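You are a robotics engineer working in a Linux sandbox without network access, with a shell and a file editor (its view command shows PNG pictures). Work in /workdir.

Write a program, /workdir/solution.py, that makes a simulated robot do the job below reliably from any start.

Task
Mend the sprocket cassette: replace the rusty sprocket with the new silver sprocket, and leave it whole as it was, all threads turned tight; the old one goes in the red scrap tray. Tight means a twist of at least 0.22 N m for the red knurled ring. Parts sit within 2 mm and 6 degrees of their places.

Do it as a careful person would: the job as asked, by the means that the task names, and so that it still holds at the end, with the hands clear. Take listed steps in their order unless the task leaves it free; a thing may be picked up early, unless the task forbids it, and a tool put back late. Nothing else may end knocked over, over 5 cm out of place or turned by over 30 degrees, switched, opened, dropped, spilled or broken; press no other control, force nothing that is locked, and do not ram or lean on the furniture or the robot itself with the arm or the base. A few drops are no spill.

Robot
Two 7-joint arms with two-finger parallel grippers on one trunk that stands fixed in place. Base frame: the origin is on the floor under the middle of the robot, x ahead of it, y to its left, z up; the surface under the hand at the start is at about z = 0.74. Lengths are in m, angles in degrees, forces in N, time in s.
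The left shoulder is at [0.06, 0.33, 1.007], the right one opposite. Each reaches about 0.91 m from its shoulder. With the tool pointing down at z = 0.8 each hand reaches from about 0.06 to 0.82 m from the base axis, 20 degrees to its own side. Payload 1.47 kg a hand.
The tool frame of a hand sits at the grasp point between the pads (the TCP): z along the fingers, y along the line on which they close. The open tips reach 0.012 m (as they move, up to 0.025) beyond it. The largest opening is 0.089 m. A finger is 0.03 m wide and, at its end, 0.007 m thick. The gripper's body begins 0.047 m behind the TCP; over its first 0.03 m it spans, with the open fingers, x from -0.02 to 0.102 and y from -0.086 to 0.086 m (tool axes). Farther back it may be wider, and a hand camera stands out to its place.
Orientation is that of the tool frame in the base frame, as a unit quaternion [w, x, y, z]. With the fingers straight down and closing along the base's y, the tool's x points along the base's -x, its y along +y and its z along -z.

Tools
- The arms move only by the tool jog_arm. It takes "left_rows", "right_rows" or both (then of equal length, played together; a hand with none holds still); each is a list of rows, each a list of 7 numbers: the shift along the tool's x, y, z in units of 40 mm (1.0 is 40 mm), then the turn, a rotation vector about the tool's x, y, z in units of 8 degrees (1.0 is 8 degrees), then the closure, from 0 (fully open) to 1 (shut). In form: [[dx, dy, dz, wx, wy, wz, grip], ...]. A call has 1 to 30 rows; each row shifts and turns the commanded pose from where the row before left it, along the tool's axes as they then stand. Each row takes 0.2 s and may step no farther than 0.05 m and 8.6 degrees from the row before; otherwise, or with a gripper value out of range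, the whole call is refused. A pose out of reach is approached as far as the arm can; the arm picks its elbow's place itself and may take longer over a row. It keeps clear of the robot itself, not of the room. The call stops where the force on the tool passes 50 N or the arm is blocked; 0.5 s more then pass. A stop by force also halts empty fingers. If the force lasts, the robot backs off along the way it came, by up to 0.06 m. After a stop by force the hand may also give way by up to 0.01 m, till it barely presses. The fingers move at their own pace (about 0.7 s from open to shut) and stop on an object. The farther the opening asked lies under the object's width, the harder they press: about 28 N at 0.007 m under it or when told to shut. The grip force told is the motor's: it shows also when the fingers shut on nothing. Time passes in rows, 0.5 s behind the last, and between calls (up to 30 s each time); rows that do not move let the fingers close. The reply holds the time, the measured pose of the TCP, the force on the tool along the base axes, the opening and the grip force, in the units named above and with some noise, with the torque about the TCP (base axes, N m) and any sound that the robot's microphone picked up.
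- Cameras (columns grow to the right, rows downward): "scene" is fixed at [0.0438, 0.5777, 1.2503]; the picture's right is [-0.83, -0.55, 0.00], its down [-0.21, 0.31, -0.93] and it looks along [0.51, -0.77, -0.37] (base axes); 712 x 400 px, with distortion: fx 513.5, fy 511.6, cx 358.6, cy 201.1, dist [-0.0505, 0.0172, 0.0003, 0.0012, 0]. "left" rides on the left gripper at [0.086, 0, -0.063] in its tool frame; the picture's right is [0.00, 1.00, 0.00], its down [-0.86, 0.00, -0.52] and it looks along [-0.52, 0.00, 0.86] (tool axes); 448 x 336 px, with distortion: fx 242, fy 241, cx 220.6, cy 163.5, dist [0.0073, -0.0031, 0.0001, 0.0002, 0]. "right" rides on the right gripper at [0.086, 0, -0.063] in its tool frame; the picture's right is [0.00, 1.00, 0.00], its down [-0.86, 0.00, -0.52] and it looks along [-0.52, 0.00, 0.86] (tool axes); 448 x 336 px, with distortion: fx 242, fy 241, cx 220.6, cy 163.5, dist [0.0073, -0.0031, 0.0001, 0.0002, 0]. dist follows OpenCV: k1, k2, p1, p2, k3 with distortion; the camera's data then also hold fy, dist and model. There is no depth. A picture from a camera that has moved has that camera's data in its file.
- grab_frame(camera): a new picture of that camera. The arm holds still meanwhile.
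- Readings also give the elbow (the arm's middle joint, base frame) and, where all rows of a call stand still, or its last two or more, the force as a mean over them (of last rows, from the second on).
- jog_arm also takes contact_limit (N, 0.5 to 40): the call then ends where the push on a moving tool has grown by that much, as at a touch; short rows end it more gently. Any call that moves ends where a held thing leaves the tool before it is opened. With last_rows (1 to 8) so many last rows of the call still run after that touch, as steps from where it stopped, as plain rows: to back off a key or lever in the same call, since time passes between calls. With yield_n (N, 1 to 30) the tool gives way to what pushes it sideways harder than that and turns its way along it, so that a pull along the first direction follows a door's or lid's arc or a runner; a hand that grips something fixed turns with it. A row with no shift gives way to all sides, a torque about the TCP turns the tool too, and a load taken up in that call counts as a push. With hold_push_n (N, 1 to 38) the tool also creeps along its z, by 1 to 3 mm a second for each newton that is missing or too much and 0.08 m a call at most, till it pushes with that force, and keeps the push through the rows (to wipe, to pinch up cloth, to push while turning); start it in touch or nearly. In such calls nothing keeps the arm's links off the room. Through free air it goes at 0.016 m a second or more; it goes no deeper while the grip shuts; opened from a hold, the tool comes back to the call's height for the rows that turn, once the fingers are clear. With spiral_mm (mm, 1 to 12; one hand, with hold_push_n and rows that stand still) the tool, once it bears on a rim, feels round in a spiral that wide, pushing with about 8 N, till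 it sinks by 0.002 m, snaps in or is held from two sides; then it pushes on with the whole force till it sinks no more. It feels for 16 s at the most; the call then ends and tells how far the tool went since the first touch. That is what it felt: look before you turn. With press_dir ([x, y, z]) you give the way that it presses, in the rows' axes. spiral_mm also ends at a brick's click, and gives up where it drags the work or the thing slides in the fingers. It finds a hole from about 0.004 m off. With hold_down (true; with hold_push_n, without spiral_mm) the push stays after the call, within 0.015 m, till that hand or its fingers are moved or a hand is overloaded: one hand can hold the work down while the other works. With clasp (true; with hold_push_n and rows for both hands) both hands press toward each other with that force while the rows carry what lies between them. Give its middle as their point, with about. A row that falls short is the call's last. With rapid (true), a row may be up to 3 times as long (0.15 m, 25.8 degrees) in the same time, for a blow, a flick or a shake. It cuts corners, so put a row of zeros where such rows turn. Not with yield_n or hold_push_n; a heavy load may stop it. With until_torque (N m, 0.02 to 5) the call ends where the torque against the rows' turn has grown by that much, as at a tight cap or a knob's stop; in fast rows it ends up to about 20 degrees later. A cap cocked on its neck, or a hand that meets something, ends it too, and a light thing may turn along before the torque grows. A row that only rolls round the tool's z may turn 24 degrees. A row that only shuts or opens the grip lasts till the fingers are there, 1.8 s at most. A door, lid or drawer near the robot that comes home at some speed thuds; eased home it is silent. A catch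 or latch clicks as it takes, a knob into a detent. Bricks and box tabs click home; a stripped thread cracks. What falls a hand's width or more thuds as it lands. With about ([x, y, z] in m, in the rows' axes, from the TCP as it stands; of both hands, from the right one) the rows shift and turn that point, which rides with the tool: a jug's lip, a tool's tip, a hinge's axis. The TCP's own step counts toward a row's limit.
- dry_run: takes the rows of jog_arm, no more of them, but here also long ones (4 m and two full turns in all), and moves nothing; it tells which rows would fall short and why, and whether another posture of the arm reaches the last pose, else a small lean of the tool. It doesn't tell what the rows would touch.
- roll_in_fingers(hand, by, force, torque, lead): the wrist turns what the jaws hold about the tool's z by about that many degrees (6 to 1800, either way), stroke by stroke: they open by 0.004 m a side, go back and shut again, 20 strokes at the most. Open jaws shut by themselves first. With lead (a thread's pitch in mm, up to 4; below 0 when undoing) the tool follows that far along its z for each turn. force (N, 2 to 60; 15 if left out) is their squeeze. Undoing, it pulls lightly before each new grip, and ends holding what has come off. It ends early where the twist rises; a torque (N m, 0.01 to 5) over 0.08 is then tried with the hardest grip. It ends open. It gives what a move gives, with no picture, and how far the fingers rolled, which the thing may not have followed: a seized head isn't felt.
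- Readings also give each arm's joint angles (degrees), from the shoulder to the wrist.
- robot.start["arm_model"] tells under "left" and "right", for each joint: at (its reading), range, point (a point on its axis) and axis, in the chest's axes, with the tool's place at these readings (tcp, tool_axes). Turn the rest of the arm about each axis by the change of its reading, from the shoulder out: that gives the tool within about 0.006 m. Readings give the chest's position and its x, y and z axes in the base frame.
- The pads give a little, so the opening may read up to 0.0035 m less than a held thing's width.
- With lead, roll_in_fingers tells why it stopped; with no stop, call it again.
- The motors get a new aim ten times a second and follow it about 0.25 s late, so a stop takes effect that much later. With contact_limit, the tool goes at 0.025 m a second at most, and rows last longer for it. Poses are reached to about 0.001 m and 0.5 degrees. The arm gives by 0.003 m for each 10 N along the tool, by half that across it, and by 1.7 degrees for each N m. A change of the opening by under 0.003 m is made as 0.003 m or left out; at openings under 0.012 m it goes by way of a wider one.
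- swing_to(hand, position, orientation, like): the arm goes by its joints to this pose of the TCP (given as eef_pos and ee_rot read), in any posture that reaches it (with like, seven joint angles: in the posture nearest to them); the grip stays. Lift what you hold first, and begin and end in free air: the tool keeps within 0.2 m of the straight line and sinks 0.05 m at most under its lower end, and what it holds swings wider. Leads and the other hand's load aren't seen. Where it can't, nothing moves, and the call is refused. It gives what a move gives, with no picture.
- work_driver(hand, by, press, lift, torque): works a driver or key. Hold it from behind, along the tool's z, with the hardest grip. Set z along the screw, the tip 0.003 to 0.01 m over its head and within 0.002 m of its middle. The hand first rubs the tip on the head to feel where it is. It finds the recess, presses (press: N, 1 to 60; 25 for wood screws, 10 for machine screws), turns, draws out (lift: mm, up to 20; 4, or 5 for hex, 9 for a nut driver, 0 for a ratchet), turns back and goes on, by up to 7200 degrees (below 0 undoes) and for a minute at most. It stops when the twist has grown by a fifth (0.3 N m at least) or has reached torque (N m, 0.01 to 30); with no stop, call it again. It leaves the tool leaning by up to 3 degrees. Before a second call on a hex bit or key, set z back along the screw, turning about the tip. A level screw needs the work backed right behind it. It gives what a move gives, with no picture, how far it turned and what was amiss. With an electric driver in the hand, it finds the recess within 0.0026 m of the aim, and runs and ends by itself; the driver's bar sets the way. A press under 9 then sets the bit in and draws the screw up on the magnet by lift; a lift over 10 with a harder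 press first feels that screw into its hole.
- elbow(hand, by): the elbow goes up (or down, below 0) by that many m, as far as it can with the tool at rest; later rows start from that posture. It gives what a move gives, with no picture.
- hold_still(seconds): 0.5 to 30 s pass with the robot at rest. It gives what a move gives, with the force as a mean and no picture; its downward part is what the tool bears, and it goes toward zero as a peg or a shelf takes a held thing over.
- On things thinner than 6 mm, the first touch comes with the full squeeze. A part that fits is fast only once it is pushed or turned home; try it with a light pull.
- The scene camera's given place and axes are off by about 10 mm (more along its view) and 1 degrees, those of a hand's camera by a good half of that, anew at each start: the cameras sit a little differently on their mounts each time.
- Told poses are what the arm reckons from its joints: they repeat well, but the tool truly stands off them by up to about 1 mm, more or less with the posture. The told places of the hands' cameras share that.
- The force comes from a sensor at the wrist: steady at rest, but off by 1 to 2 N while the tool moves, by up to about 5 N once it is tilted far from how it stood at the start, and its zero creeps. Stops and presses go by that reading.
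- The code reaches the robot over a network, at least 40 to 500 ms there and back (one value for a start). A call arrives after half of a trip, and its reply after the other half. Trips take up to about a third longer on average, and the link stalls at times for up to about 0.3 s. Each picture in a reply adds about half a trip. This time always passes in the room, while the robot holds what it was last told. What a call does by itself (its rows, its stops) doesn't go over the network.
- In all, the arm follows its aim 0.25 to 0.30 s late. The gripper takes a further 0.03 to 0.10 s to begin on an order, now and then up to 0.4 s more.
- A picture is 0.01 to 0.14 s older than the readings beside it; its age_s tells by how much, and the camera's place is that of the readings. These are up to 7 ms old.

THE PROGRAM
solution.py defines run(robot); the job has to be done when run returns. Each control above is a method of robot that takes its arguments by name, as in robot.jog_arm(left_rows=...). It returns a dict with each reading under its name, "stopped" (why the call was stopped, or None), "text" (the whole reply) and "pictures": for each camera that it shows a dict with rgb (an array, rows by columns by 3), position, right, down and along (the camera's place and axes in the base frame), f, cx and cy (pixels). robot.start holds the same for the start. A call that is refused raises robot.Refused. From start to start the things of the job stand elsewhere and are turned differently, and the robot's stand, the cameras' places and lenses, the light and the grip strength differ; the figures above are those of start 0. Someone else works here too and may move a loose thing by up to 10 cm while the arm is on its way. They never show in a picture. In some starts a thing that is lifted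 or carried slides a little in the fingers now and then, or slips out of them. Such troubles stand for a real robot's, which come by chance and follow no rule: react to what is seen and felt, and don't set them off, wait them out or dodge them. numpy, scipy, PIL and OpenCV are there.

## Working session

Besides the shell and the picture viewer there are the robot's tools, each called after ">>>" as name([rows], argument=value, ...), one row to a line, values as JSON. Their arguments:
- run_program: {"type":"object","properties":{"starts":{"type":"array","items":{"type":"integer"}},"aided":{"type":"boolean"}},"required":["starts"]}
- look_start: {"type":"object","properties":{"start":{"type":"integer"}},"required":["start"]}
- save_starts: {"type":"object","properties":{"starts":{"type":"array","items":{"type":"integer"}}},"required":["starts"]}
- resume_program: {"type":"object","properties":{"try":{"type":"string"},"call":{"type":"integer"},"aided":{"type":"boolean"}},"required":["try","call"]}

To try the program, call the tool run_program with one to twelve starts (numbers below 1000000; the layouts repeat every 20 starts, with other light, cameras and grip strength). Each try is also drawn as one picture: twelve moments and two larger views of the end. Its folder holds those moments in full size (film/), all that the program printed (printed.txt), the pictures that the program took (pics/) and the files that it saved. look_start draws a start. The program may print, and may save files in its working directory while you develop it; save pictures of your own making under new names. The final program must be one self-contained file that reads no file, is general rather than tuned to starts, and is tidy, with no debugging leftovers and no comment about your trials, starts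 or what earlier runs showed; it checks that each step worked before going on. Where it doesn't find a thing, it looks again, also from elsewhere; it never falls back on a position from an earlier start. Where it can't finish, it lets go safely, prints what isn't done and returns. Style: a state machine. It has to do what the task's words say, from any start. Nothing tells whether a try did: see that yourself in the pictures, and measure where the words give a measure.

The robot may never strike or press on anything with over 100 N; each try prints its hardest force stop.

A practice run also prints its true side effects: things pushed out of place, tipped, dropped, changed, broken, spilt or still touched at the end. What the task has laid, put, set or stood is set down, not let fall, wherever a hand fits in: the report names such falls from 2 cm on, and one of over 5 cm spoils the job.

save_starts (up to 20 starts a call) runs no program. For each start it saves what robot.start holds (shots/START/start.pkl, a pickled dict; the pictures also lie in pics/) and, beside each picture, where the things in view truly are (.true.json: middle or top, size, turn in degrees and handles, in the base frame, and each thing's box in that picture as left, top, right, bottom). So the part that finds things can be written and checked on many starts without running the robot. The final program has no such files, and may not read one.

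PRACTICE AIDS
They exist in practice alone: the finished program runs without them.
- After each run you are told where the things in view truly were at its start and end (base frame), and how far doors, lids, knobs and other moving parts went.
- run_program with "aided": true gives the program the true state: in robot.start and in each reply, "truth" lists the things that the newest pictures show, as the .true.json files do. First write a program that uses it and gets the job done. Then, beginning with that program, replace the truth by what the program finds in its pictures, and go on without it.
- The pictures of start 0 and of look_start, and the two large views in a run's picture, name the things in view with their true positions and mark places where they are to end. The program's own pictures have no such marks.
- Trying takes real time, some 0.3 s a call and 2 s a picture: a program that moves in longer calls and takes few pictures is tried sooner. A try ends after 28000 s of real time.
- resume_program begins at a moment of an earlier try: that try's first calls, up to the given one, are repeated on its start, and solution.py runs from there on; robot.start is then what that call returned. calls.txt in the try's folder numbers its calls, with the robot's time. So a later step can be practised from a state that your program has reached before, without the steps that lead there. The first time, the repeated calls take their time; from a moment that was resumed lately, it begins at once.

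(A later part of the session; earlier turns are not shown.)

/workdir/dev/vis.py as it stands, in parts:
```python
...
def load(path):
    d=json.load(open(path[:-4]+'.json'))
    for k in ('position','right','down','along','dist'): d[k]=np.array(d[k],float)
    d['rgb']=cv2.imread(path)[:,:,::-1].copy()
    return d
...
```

View /tmp/a.png

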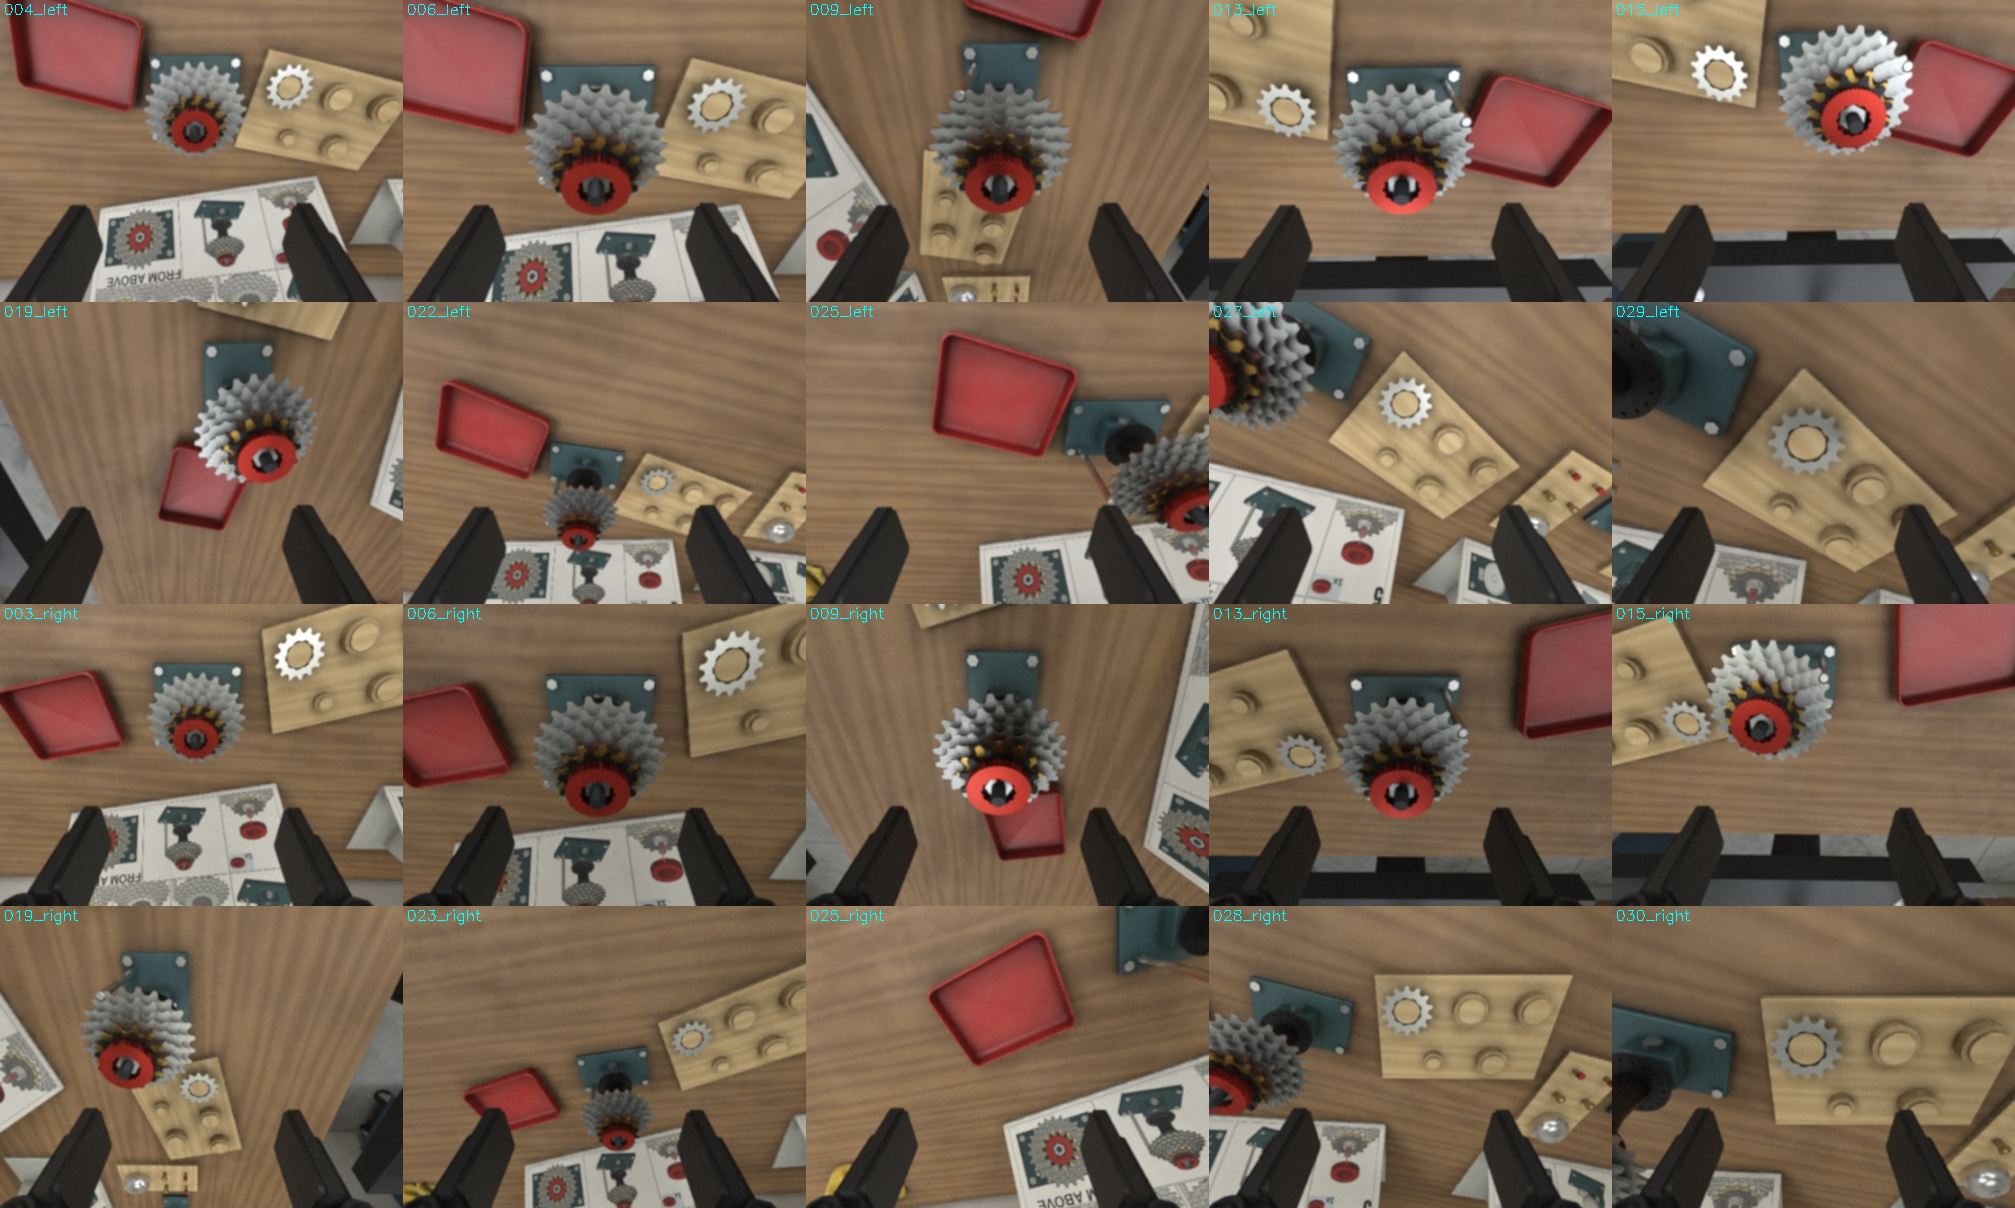

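```bash
cd /workdir; cat > dev/p1_vision.py <<'EOF'
# ---------------------------------------------------------------- pictures

def turn_z(degrees):
    c, s = math.cos(math.radians(degrees)), math.sin(math.radians(degrees))
    return np.array([[c, -s, 0.0], [s, c, 0.0], [0.0, 0.0, 1.0]])


def turn_about(vector):
    """Rotation matrix of a rotation vector in degrees."""
    return cv2.Rodrigues(np.radians(np.asarray(vector, float)))[0]


def wrap(angle, period=360.0):
    return (angle + period / 2) % period - period / 2


def at(place, z):
    return np.array([place[0], place[1], z], float)


def apart(a, b):
    return math.hypot(a[0] - b[0], a[1] - b[1])


class View:
    """A picture with its camera. `mount` (turn in degrees, shift in mm) corrects the told camera."""

    def __init__(self, picture, mount=None):
        self.rgb = np.asarray(picture["rgb"], np.float32)
        self.smooth = cv2.GaussianBlur(self.rgb, (0, 0), 0.7)
        self.told_eye = np.asarray(picture["position"], float)
        self.told_axes = np.array([picture[k] for k in ("right", "down", "along")], float)
        self.focal = np.array([picture["f"], picture.get("fy", picture["f"])], float)
        self.middle = np.array([picture["cx"], picture["cy"]], float)
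        self.dist = np.asarray(picture.get("dist", np.zeros(5)), float)
        self.clear = np.ones(self.rgb.shape[:2], np.uint8)
        self.set_mount(np.zeros(6) if mount is None else mount)

    def set_mount(self, mount):
        self.axes = turn_about(mount[:3]) @ self.told_axes
        self.eye = self.told_eye + self.told_axes.T @ np.asarray(mount[3:]) / 1000

    def project(self, points):
        q = (np.asarray(points, float) - self.eye) @ self.axes.T
        depth = np.maximum(q[..., 2], 1e-3)
        x, y = np.clip(q[..., 0] / depth, -2, 2), np.clip(q[..., 1] / depth, -2, 2)
        k1, k2, p1, p2, k3 = self.dist
        r2 = x * x + y * y
        gain = 1 + r2 * (k1 + r2 * (k2 + r2 * k3))
        u = x * gain + 2 * p1 * x * y + p2 * (r2 + 2 * x * x)
        v = y * gain + p1 * (r2 + 2 * y * y) + 2 * p2 * x * y
        return np.stack([u, v], -1) * self.focal + self.middle

    def hide(self, corners, grow=0):
        """Mark the outline of a convex body as not to be looked at."""
        hull = cv2.convexHull(np.round(self.project(corners)).astype(np.int32))
        cv2.fillConvexPoly(self.clear, hull, 0)
        if grow:
            cv2.polylines(self.clear, [hull], True, 0, 2 * grow)

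    def sample(self, pixels, image=None):
        """Colours at a 2-d array of pixels, and which of them are in sight."""
        pixels = pixels.astype(np.float32)
        colours = cv2.remap(self.smooth if image is None else image, pixels[..., 0], pixels[..., 1],
                            cv2.INTER_CUBIC, borderMode=cv2.BORDER_REPLICATE)
        seen = cv2.remap(self.clear, pixels[..., 0], pixels[..., 1], cv2.INTER_NEAREST)
        return colours, seen > 0

    def plan(self, grid, z):
        """The picture laid out on the level plane at height z."""
        return self.sample(self.project(grid.points(z)))


class Grid:
    """A square raster on a level plane: rows run along x, columns along y."""

    def __init__(self, middle, half, cell):
        steps = np.arange(-round(half / cell), round(half / cell) + 1) * cell
        self.cell = cell
        self.x, self.y = np.meshgrid(middle[0] + steps, middle[1] + steps, indexing="ij")

    def points(self, z):
        return np.stack([self.x, self.y, np.full_like(self.x, z)], -1)

    def place(self, index):
        return np.array([self.x[index], self.y[index]])

    def distance(self, place):
        return np.hypot(self.x - place[0], self.y - place[1])

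    def polar(self, radius):
        """Radius and angle of the cells of a filter kernel."""
        steps = np.arange(-math.ceil(radius / self.cell), math.ceil(radius / self.cell) + 1) * self.cell
        x, y = np.meshgrid(steps, steps, indexing="ij")
        return np.hypot(x, y), np.arctan2(y, x)

    def mean(self, image, inner, outer):
        """Mean of the image over an annulus round each cell."""
        r, _ = self.polar(outer)
        kernel = ((r >= inner) & (r <= outer)).astype(np.float32)
        return correlate(image, kernel / kernel.sum())


def correlate(image, kernel):
    return cv2.filter2D(np.asarray(image, np.float32), -1, kernel.astype(np.float32),
                        borderType=cv2.BORDER_CONSTANT)


def peak(score):
    return np.unravel_index(np.argmax(score), score.shape)


def ramp(value, low, high):
    return np.clip((value - low) / (high - low), 0, 1)


def redness(rgb):
    r, g, b = np.moveaxis(rgb, -1, 0)
    return ramp((r - 2 * g + b) / (r + g + b + 20), 0.08, 0.22) * ramp((r - b) / (r + b + 20), 0.1, 0.2)
EOF
cat > dev/head.py <<'EOF'
import math

import cv2
import numpy as np
from scipy.optimize import least_squares

EOF
cat > dev/off.py <<'EOF'
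import json,glob,pickle,sys,os
def loadpic(path):
    d=json.load(open(path[:-4]+'.json')); d['rgb']=cv2.imread(path)[:,:,::-1].copy(); return d
def runpics(d):
    info=json.load(open(d+'/info.json')); h=info['hand']
    return h,info['truth'],[loadpic(f) for f in sorted(glob.glob(d+f'/pics/*_{h}.png'))[1:]]
def save(ims,cols=None,name='/tmp/a.png'):
    ims=[np.clip(i if i.ndim==3 else np.dstack([i]*3),0,255).astype(np.uint8) for i in ims]; cols=cols or len(ims)
    H=max(i.shape[0] for i in ims);W=max(i.shape[1] for i in ims)
    ims=[cv2.copyMakeBorder(i,0,H-i.shape[0],0,W-i.shape[1],0) for i in ims]
    while len(ims)%cols: ims.append(np.zeros_like(ims[0]))
    cv2.imwrite(name,np.vstack([np.hstack(ims[i:i+cols]) for i in range(0,len(ims),cols)])[:,:,::-1])
np.set_printoptions(suppress=True,linewidth=200)
EOF
cat > dev/t1.py <<'EOF'
for f in ('head','p1_vision','off'): exec(open(f'/workdir/dev/{f}.py').read())
def ringc(v,c):
    g=Grid(c,0.045,0.0004); rgb,seen=v.plan(g,0.8946); red=redness(rgb)
    s=g.mean(red,0.012,0.0198)-0.7*g.mean(red,0.0203,0.023)-0.7*g.mean(red,0.007,0.0105)
    s[g.distance(c)>0.015]=-1
    i=peak(s); return g.place(i),s[i]
for d in sorted(glob.glob('runs/011_*')):
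    h,T,P=runpics(d); c=np.array(T['red knurled ring']['centre'])
    V=[View(p) for p in P[:6]]
    px=[];sc=[]
    for v in V:
        p,s=ringc(v,c); px.append(v.project(at(p,0.8946))); sc.append(round(float(s),2))
    def res(x):
        r=[]
        for v,u in zip(V,px):
            v.set_mount(x[:6]); r+=list((v.project(at(c[:2]+x[6:8]/1000,0.8946))-u)/0.7)
        return np.r_[r,x[:3]/0.6,x[3:6]/5]
    s=least_squares(res,np.zeros(8)); print(d,sc,s.x.round(2),np.abs(res(s.x)[:12]).max().round(2))
    if d.endswith('t11'):
        ims=[]; cc=c[:2]+s.x[6:8]/1000
        for z in (0.845,0.85,0.855):
            g=Grid(cc,0.06,0.0002); ims.append(np.mean([v.plan(g,z)[0] for v in V[1:4]+V[5:6]],0)*1.4)
        save(ims)
EOF
python3 dev/t1.py
```

```text
runs/011_start11 [0.39, 0.47, 0.45, 0.42, 0.5, 0.44] [-0.16 -0.29  0.35  4.08  0.4   1.46  0.18  0.16] 1.27
runs/011_start12 [0.53, 0.43, 0.28, 0.46, 0.59, 0.46] [-0.03 -0.37  0.69  1.75 -2.74 -5.38 -0.99  0.81] 4.07
runs/011_start14 [0.51, 0.48, 0.49, 0.51, 0.57, 0.35] [ 0.27 -0.1  -0.22 -2.89 -2.61  1.21  0.05  0.65] 1.09
runs/011_start16 [0.47, 0.39, 0.39, 0.39, 0.44, 0.34] [ -0.06   0.02   0.29   3.32   0.97 -12.86   0.1   -0.16] 1.48
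runs/011_start2 [0.47, 0.45, 0.42, 0.48, 0.5, 0.46] [ 0.3  -0.1  -0.29  4.38  4.79 -5.14  0.17 -0.47] 1.27
runs/011_start6 [0.48, 0.44, 0.25, 0.47, 0.52, 0.46] [ 0.24 -0.2  -0.11 -4.89  2.1  -7.34 -0.09 -0.18] 2.87
runs/011_start7 [0.43, 0.44, 0.48, 0.43, 0.49, 0.41] [ 0.49 -0.33 -0.36  2.84 -2.58  5.62 -0.36  0.22] 1.41
runs/011_start8 [0.44, 0.37, 0.46, 0.41, 0.55, 0.43] [ 0.11 -0.12 -0.23 -2.14 -2.96 -1.43 -0.16 -0.21] 0.96
```

View /tmp/a.png

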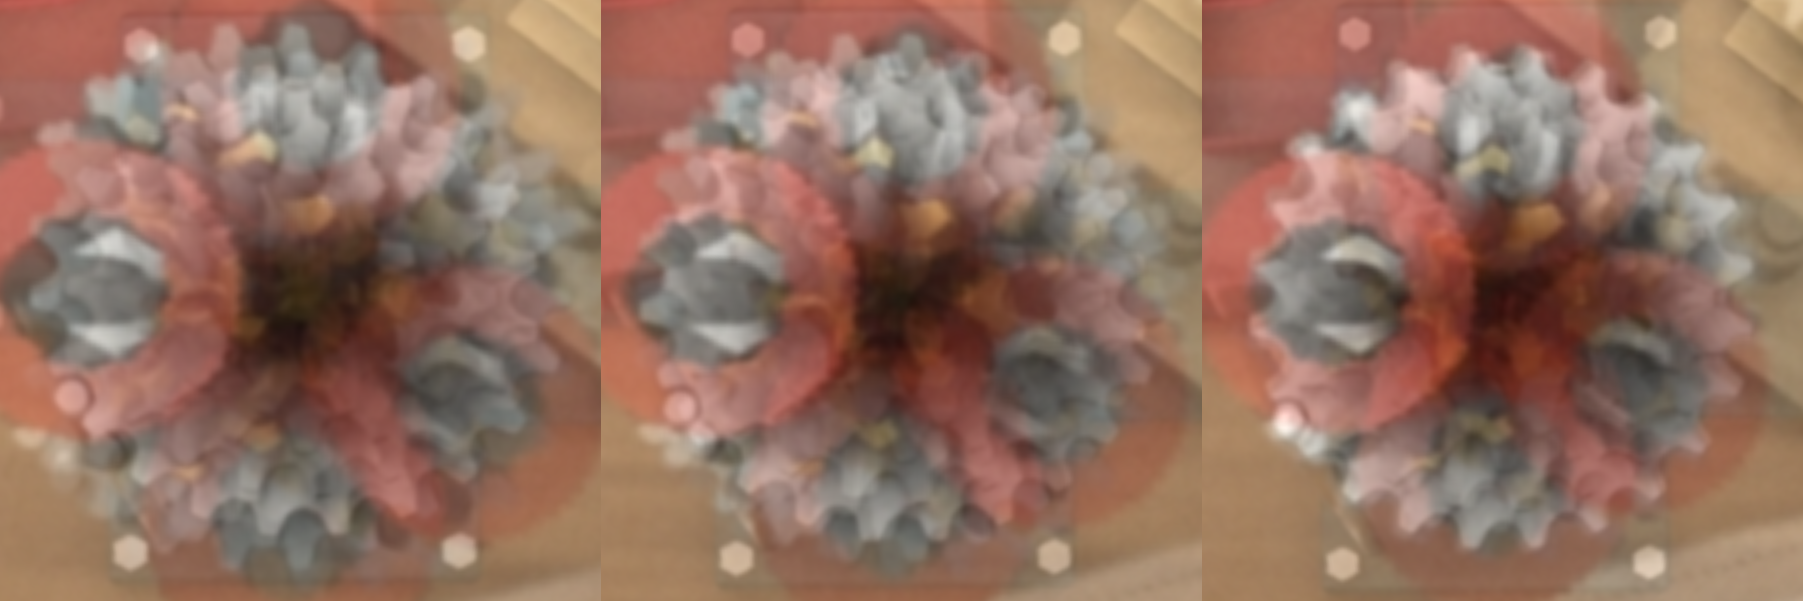

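```bash
cd /workdir; ls; ls dev; cat dev/base.py; cat dev/head.py; cat dev/p1_vision.py
```

```text
dev
pics
runs
shots
solution.py
start0
base.py
c1.py
e1.py
e2.py
e3.py
e4.py
e5.py
e6.py
e7.py
e8.py
head.py
mont.py
off.py
p1_vision.py
t1.py
vis.py
import numpy as np, cv2, math, time, json, pickle
from scipy.spatial.transform import Rotation as Rot

def quat_R(q): return Rot.from_quat([q[1],q[2],q[3],q[0]]).as_matrix()
DOWN=np.diag([-1.,1,-1])
def Rz(d): return Rot.from_euler('z',d,degrees=True).as_matrix()
def tool_R(yaw,lean=(0,0)): return Rot.from_rotvec([lean[0],lean[1],0],degrees=True).as_matrix()@Rz(yaw)@DOWN
def split_R(R):
    z=R[:,2]; ax=np.cross([0,0,-1.],z); s=np.linalg.norm(ax)
    lean=ax/max(s,1e-12)*math.degrees(math.atan2(s,-z[2]))
    T=Rot.from_rotvec(lean,degrees=True).as_matrix().T@R@DOWN
    return math.degrees(math.atan2(T[1,0],T[0,0])),lean[:2]
SH={'left':np.array([0.06,0.33,1.007]),'right':np.array([0.06,-0.33,1.007])}
SG={'left':1,'right':-1}
class B:
    def __init__(s,robot):
        s.r=robot; s.last=robot.start; s.grip={'left':0.,'right':0.}
        s.truth={}
        s.upd(robot.start)
    def upd(s,rep):
        if 'left_eef_pos' in rep or 'right_eef_pos' in rep:
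            s.last={**s.last,**rep}
        t=rep.get('truth')
        if t:
            for x in t: s.truth[x['name']]=x
        return rep
    def pose(s,h):
        p=np.array(s.last[h+'_eef_pos'],float); yaw,lean=split_R(quat_R(s.last[h+'_ee_rot']))
        d=p-SH[h]; guess=math.degrees(math.atan2(d[1],d[0]))+SG[h]*(s.last[h+'_joint angles'][6]+180)
        return p,yaw+360*round((guess-yaw)/360),lean
    def rows(s,h,p1,y1,l1,step=0.04,ang=8.0,grip=None):
        p0,y0,l0=s.pose(h)
        g=s.grip[h] if grip is None else grip
        n=max(1,int(math.ceil(max(np.linalg.norm(p1-p0)/step,(abs(y1-y0)+np.linalg.norm(l1-l0))/ang))))
        out=[]
        for i in range(n):
            Ra=tool_R(y0+(y1-y0)*i/n,l0+(l1-l0)*i/n); Rb=tool_R(y0+(y1-y0)*(i+1)/n,l0+(l1-l0)*(i+1)/n)
            out.append([*map(float,Ra.T@(p1-p0)/n/0.04),*map(float,Rot.from_matrix(Ra.T@Rb).as_rotvec(degrees=True)/8),g])
        return out
    def jog(s,h,rows,**k):
        rep=s.upd(s.r.jog_arm(**{h+'_rows':rows},**k)); s.grip[h]=rows[-1][6]
        if 'reach' in rep['text']: extra(rep)
        return rep
    def go(s,h,p,yaw=None,lean=(0,0),step=0.04,ang=8.0,grip=None,settle=1,**k):
        if yaw is None: yaw=s.pose(h)[1]
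        rows=s.rows(h,np.array(p,float),yaw,np.array(lean,float),step,ang,grip)
        if 'contact_limit' not in k: rows+=[[0,0,0,0,0,0,rows[-1][6]]]*settle
        for i in range(0,len(rows),30):
            rep=s.jog(h,rows[i:i+30],**k)
            if rep['stopped']: break
        return rep
    def fine(s,h,p,yaw,lean=(0,0),**k):
        for i in range(4):
            rep=s.go(h,p,yaw,lean,**k)
            q,y,l=s.pose(h); e=np.linalg.norm(q-p)
            if e<0.00025 and abs(y-yaw)<0.25 and np.linalg.norm(l-lean)<0.25: break
        print('   fine',i+1,((q-p)*1000).round(2),round(y-yaw,2),(l-lean).round(2))
        return rep
    def setgrip(s,h,g): return s.jog(h,[[0,0,0,0,0,0,g]])
    def still(s,h,n=3): return s.jog(h,[[0,0,0,0,0,0,s.grip[h]]]*n)
    def show(s,h,tag=''):
        l=s.last; p,y,le=s.pose(h)
        print(tag,'t',l['time_s'],p.round(4),'yaw %.2f'%y,le.round(2),'F',l[h+'_ft_force'],'T',l[h+'_torque'],'gap',l[h+'_finger_gap'],'gf',l[h+'_finger_force'],(l.get('stopped') or '')[:70])
    def pic(s,c):
        rep=s.upd(s.r.grab_frame(camera=c)); return rep['pictures'][c]
def tip(gap):
    y=0.035465-(0.0889-gap)/2
    return 0.012+math.sqrt(0.055**2-y*y)-0.042039
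def cl(gap): return float(np.clip(1-gap/0.0889,0,1))
def extra(rep):
    skip=('left_eef','left_ee_','right_eef','right_ee_','chest','left_elbow','right_elbow','time_s','left_ft','right_ft','left_torque','right_torque','left_finger','right_finger','left_joint a','right_joint a')
    t=[l for l in rep['text'].split('\n') if not l.startswith(skip) and 'joints allow' not in l]
    if t: print('   >>',' | '.join(t)[:600])
def tr(b,*names):
    for n in names:
        x=b.truth[n]; print('   truth',n,x['centre'],x['yaw'],x['tilt'],x['foot_top_z'])
def at(c,z): return np.array([c[0],c[1],z])
def peg(k):
    xy={'silver':(0.076,-0.038),'a':(0,-0.038),'b':(-0.076,-0.038),'ring':(0.038,0.038),'c':(-0.038,0.038)}[k]
    return np.array([0.518,0.137,0])+Rz(-73)@np.array([*xy,0])
def shift(b,h,d,step=0.002,**k):
    p,y,l=b.pose(h); R=tool_R(y,l); d=np.array(d,float); n=max(1,int(math.ceil(np.linalg.norm(d)/step)))
    return b.jog(h,[[*map(float,R.T@d/n/0.04),0,0,0,b.grip[h]]]*n,**k)
def twist(b,h,deg,dz=0,rate=20,**k):
    n=max(1,int(math.ceil(abs(deg)/rate)))
    return b.jog(h,[[0,0,-dz/n/0.04,0,0,-deg/n/8,b.grip[h]]]*n,**k)
import math

import cv2
import numpy as np
from scipy.optimize import least_squares

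# ---------------------------------------------------------------- pictures

def turn_z(degrees):
    c, s = math.cos(math.radians(degrees)), math.sin(math.radians(degrees))
    return np.array([[c, -s, 0.0], [s, c, 0.0], [0.0, 0.0, 1.0]])


def turn_about(vector):
    """Rotation matrix of a rotation vector in degrees."""
    return cv2.Rodrigues(np.radians(np.asarray(vector, float)))[0]


def wrap(angle, period=360.0):
    return (angle + period / 2) % period - period / 2


def at(place, z):
    return np.array([place[0], place[1], z], float)


def apart(a, b):
    return math.hypot(a[0] - b[0], a[1] - b[1])


class View:
    """A picture with its camera. `mount` (turn in degrees, shift in mm) corrects the told camera."""

    def __init__(self, picture, mount=None):
        self.rgb = np.asarray(picture["rgb"], np.float32)
        self.smooth = cv2.GaussianBlur(self.rgb, (0, 0), 0.7)
        self.told_eye = np.asarray(picture["position"], float)
        self.told_axes = np.array([picture[k] for k in ("right", "down", "along")], float)
        self.focal = np.array([picture["f"], picture.get("fy", picture["f"])], float)
        self.middle = np.array([picture["cx"], picture["cy"]], float)
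        self.dist = np.asarray(picture.get("dist", np.zeros(5)), float)
        self.clear = np.ones(self.rgb.shape[:2], np.uint8)
        self.set_mount(np.zeros(6) if mount is None else mount)

    def set_mount(self, mount):
        self.axes = turn_about(mount[:3]) @ self.told_axes
        self.eye = self.told_eye + self.told_axes.T @ np.asarray(mount[3:]) / 1000

    def project(self, points):
        q = (np.asarray(points, float) - self.eye) @ self.axes.T
        depth = np.maximum(q[..., 2], 1e-3)
        x, y = np.clip(q[..., 0] / depth, -2, 2), np.clip(q[..., 1] / depth, -2, 2)
        k1, k2, p1, p2, k3 = self.dist
        r2 = x * x + y * y
        gain = 1 + r2 * (k1 + r2 * (k2 + r2 * k3))
        u = x * gain + 2 * p1 * x * y + p2 * (r2 + 2 * x * x)
        v = y * gain + p1 * (r2 + 2 * y * y) + 2 * p2 * x * y
        return np.stack([u, v], -1) * self.focal + self.middle

    def hide(self, corners, grow=0):
        """Mark the outline of a convex body as not to be looked at."""
        hull = cv2.convexHull(np.round(self.project(corners)).astype(np.int32))
        cv2.fillConvexPoly(self.clear, hull, 0)
        if grow:
            cv2.polylines(self.clear, [hull], True, 0, 2 * grow)

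    def sample(self, pixels, image=None):
        """Colours at a 2-d array of pixels, and which of them are in sight."""
        pixels = pixels.astype(np.float32)
        colours = cv2.remap(self.smooth if image is None else image, pixels[..., 0], pixels[..., 1],
                            cv2.INTER_CUBIC, borderMode=cv2.BORDER_REPLICATE)
        seen = cv2.remap(self.clear, pixels[..., 0], pixels[..., 1], cv2.INTER_NEAREST)
        return colours, seen > 0

    def plan(self, grid, z):
        """The picture laid out on the level plane at height z."""
        return self.sample(self.project(grid.points(z)))


class Grid:
    """A square raster on a level plane: rows run along x, columns along y."""

    def __init__(self, middle, half, cell):
        steps = np.arange(-round(half / cell), round(half / cell) + 1) * cell
        self.cell = cell
        self.x, self.y = np.meshgrid(middle[0] + steps, middle[1] + steps, indexing="ij")

    def points(self, z):
        return np.stack([self.x, self.y, np.full_like(self.x, z)], -1)

    def place(self, index):
        return np.array([self.x[index], self.y[index]])

    def distance(self, place):
        return np.hypot(self.x - place[0], self.y - place[1])

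    def polar(self, radius):
        """Radius and angle of the cells of a filter kernel."""
        steps = np.arange(-math.ceil(radius / self.cell), math.ceil(radius / self.cell) + 1) * self.cell
        x, y = np.meshgrid(steps, steps, indexing="ij")
        return np.hypot(x, y), np.arctan2(y, x)

    def mean(self, image, inner, outer):
        """Mean of the image over an annulus round each cell."""
        r, _ = self.polar(outer)
        kernel = ((r >= inner) & (r <= outer)).astype(np.float32)
        return correlate(image, kernel / kernel.sum())


def correlate(image, kernel):
    return cv2.filter2D(np.asarray(image, np.float32), -1, kernel.astype(np.float32),
                        borderType=cv2.BORDER_CONSTANT)


def peak(score):
    return np.unravel_index(np.argmax(score), score.shape)


def ramp(value, low, high):
    return np.clip((value - low) / (high - low), 0, 1)


def redness(rgb):
    r, g, b = np.moveaxis(rgb, -1, 0)
    return ramp((r - 2 * g + b) / (r + g + b + 20), 0.08, 0.22) * ramp((r - b) / (r + b + 20), 0.1, 0.2)
```

```bash
cd /workdir; cat dev/off.py; cat dev/t1.py; cat dev/c1.py; cat dev/mont.py; ls runs; nproc; python3 -c "import cv2, scipy, numpy; print(cv2.__version__, scipy.__version__, numpy.__version__)"
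```

```text
import json,glob,pickle,sys,os
def loadpic(path):
    d=json.load(open(path[:-4]+'.json')); d['rgb']=cv2.imread(path)[:,:,::-1].copy(); return d
def runpics(d):
    info=json.load(open(d+'/info.json')); h=info['hand']
    return h,info['truth'],[loadpic(f) for f in sorted(glob.glob(d+f'/pics/*_{h}.png'))[1:]]
def save(ims,cols=None,name='/tmp/a.png'):
    ims=[np.clip(i if i.ndim==3 else np.dstack([i]*3),0,255).astype(np.uint8) for i in ims]; cols=cols or len(ims)
    H=max(i.shape[0] for i in ims);W=max(i.shape[1] for i in ims)
    ims=[cv2.copyMakeBorder(i,0,H-i.shape[0],0,W-i.shape[1],0) for i in ims]
    while len(ims)%cols: ims.append(np.zeros_like(ims[0]))
    cv2.imwrite(name,np.vstack([np.hstack(ims[i:i+cols]) for i in range(0,len(ims),cols)])[:,:,::-1])
np.set_printoptions(suppress=True,linewidth=200)
for f in ('head','p1_vision','off'): exec(open(f'/workdir/dev/{f}.py').read())
def ringc(v,c):
    g=Grid(c,0.045,0.0004); rgb,seen=v.plan(g,0.8946); red=redness(rgb)
    s=g.mean(red,0.012,0.0198)-0.7*g.mean(red,0.0203,0.023)-0.7*g.mean(red,0.007,0.0105)
    s[g.distance(c)>0.015]=-1
    i=peak(s); return g.place(i),s[i]
for d in sorted(glob.glob('runs/011_*')):
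    h,T,P=runpics(d); c=np.array(T['red knurled ring']['centre'])
    V=[View(p) for p in P[:6]]
    px=[];sc=[]
    for v in V:
        p,s=ringc(v,c); px.append(v.project(at(p,0.8946))); sc.append(round(float(s),2))
    def res(x):
        r=[]
        for v,u in zip(V,px):
            v.set_mount(x[:6]); r+=list((v.project(at(c[:2]+x[6:8]/1000,0.8946))-u)/0.7)
        return np.r_[r,x[:3]/0.6,x[3:6]/5]
    s=least_squares(res,np.zeros(8)); print(d,sc,s.x.round(2),np.abs(res(s.x)[:12]).max().round(2))
    if d.endswith('t11'):
        ims=[]; cc=c[:2]+s.x[6:8]/1000
        for z in (0.845,0.85,0.855):
            g=Grid(cc,0.06,0.0002); ims.append(np.mean([v.plan(g,z)[0] for v in V[1:4]+V[5:6]],0)*1.4)
        save(ims)
def wrist(h,p):
    w=np.array(p)+[0,0,0.247]-SH[h]; return math.hypot(math.hypot(w[0],w[1])-0.076,w[2])
def pull(h,p):
    p=np.array(p,float); u=SH[h]-p; u[2]=0; u/=np.linalg.norm(u)
    while wrist(h,p)>0.642: p=p+0.002*u
    return p
def run(robot):
    b=B(robot)
    c=np.array(b.truth['red knurled ring']['centre']); s=np.array(b.truth['new silver sprocket']['centre']); t=np.array(b.truth['scrap tray']['top'])
    h='left' if wrist('left',at(c,0.945))<0.645 and (wrist('left',at(t,0.77))<0.645 or wrist('right',at(c,0.945))>0.645) else 'right'
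    o='left' if h=='right' else 'right'; sg=SG[h]
    b.go(o,[0.30,-sg*0.40,1.12],-sg*25,step=0.045,settle=0); b.show(o,'park'); print(b.last[o+'_joint angles'])
    def view(p,yaw):
        p=pull(h,p); y=b.pose(h)[1]
        if abs(yaw-y)>50: twist(b,h,yaw-y,rate=23)
        b.go(h,p,yaw,step=0.045); b.pic(h)
    view(at(c,1.0),0)
    view(at(c,0.93),0)
    view(at(c,0.93),sg*90)
    view(at(c,0.93),sg*180)
    view(at(c+[-0.03,0.03*sg,0],0.96),sg*180)
    view(at(c+[-0.05,0,0],0.96),sg*270)
    view(at(c+[-0.14,0,0],1.0),sg*10)
    view(at(t,0.95),0 if h=='left' else -15)
    view(at(s,0.95),30 if h=='left' else 15)
    view(at(s,0.86),30 if h=="left" else 15)
    b.go(h,at(b.pose(h)[0],0.9),grip=1); b.setgrip(h,1); b.show(h,h); print(b.last[h+'_joint angles'])
    json.dump({'hand':h,'truth':b.truth},open('info.json','w'))
import sys,cv2,numpy as np
# usage: mont.py out scale cols files...
out,sc,cols=sys.argv[1],float(sys.argv[2]),int(sys.argv[3])
ims=[]
for f in sys.argv[4:]:
    crop=None
    if ':' in f: f,c=f.split(':'); crop=list(map(int,c.split(',')))
    im=cv2.imread(f)
    if crop: im=im[crop[1]:crop[3],crop[0]:crop[2]]
    im=cv2.resize(im,None,fx=sc,fy=sc,interpolation=cv2.INTER_CUBIC if sc>1 else cv2.INTER_AREA)
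    cv2.putText(im,f.split('/')[-1][:-4],(3,14),0,0.5,(255,255,0),1)
    ims.append(im)
H=max(i.shape[0] for i in ims);W=max(i.shape[1] for i in ims)
ims=[cv2.copyMakeBorder(i,0,H-i.shape[0],0,W-i.shape[1],0) for i in ims]
while len(ims)%cols: ims.append(np.zeros_like(ims[0]))
cv2.imwrite(out,np.vstack([np.hstack(ims[i:i+cols]) for i in range(0,len(ims),cols)]))
002_start0
003_start0
004_start0
005_start0
006_start0
007_start0
008_start0
009_start0
010_start0
011_start11
011_start12
011_start14
011_start16
011_start2
011_start6
011_start7
011_start8
2
4.12.0 1.16.1 2.3.5
```

View /workdir/start0/pics/000_scene.png

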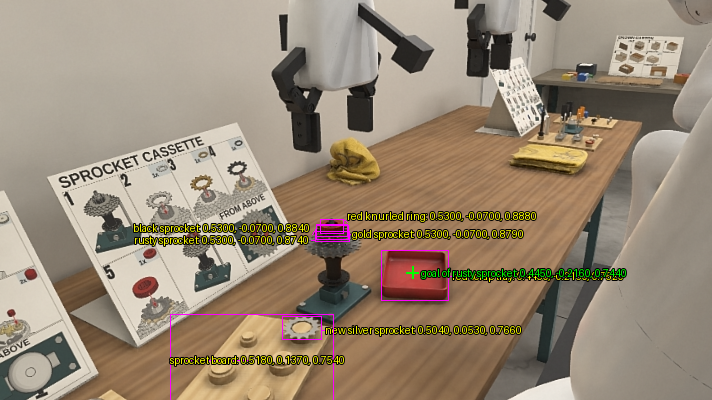

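```bash
cd /workdir; ls runs/011_start2/pics runs/006_start0/pics | head -80; python3 dev/mont.py /tmp/a.png 1 4 $(ls runs/011_start2/pics/*_left.png)
```

```text
runs/006_start0/pics:
035_left.json
035_left.png
041_left.json
041_left.png
044_left.json
044_left.png
047_left.json
047_left.png
054_left.json
054_left.png
058_left.json
058_left.png
063_left.json
063_left.png
071_left.json
071_left.png
073_left.json
073_left.png
076_left.json
076_left.png
084_left.json
084_left.png
087_left.json
087_left.png
092_left.json
092_left.png
100_left.json
100_left.png
102_left.json
102_left.png
105_left.json
105_left.png
113_left.json
113_left.png
116_left.json
116_left.png
121_left.json
121_left.png
128_left.json
128_left.png
130_left.json
130_left.png
133_left.json
133_left.png
137_left.json
137_left.png
139_left.json
139_left.png

runs/011_start2/pics:
000_left.json
000_left.png
000_right.json
000_right.png
000_scene.json
000_scene.png
004_left.json
004_left.png
006_left.json
006_left.png
009_left.json
009_left.png
013_left.json
013_left.png
015_left.json
015_left.png
019_left.json
019_left.png
022_left.json
022_left.png
025_left.json
025_left.png
027_left.json
027_left.png
029_left.json
029_left.png
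```

View /tmp/a.png

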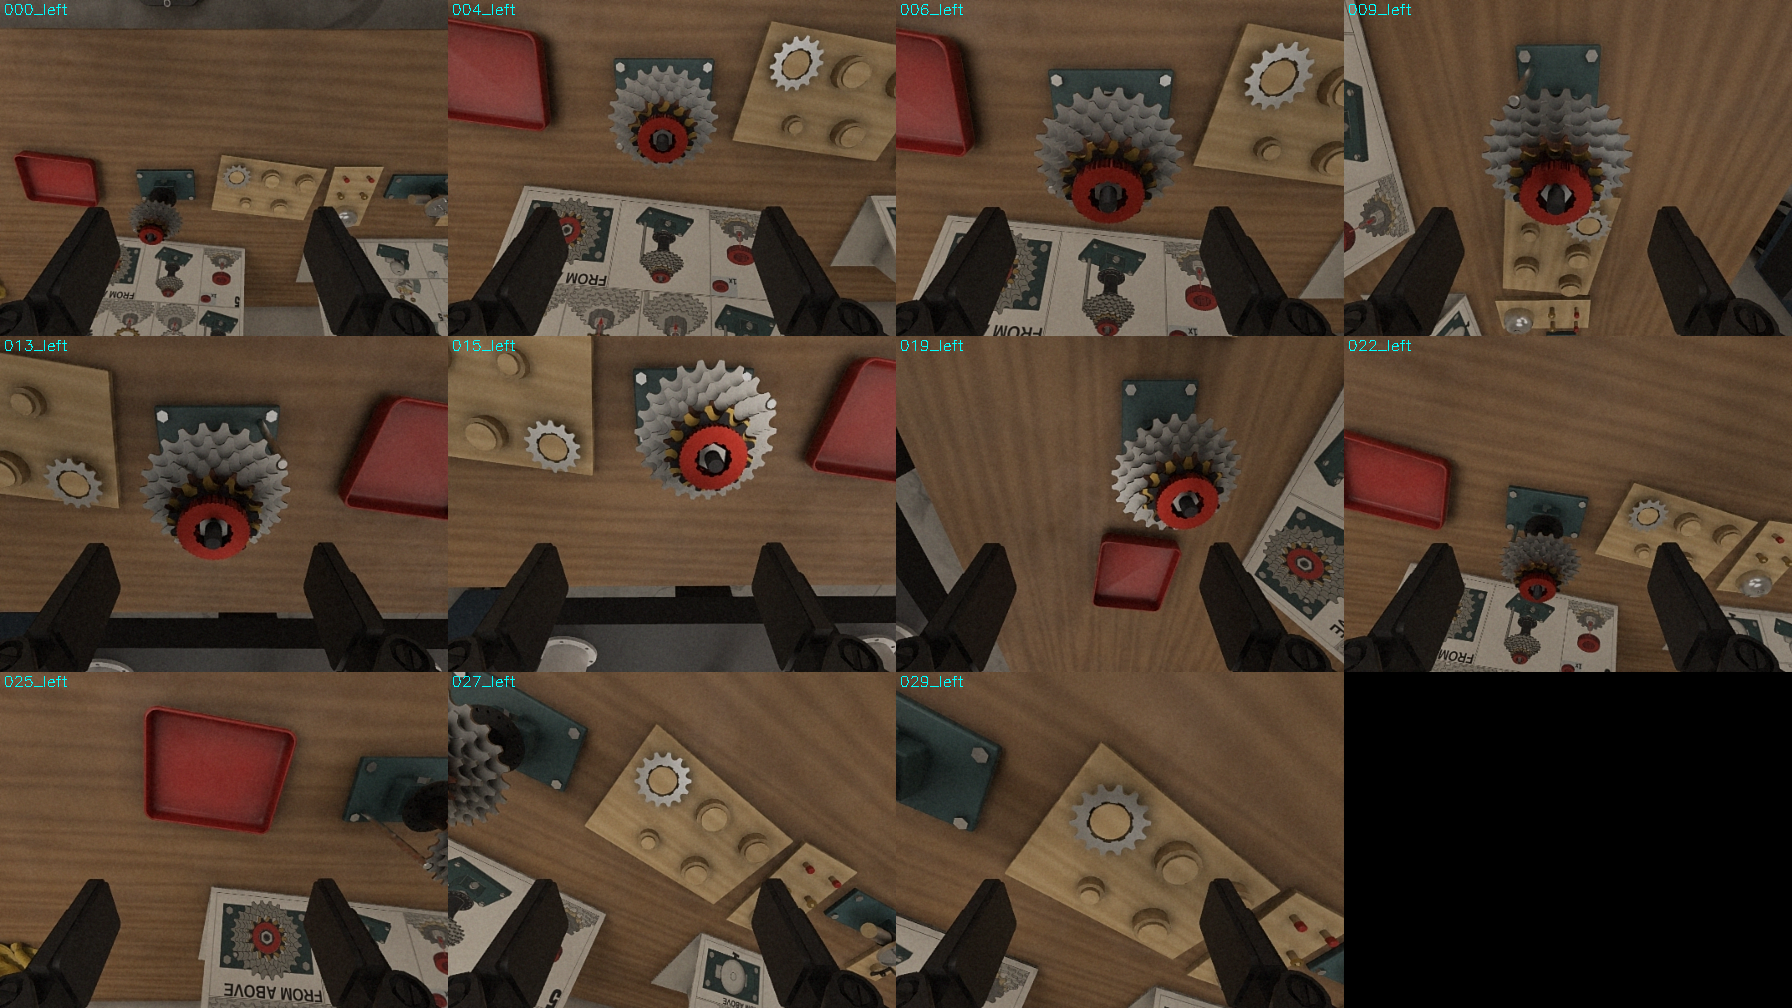

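```bash
cd /workdir; P=runs/006_start0/pics; python3 dev/mont.py /tmp/a.png 1 4 $(ls $P/*_left.png | head -24)
```

```text
(no output)
```

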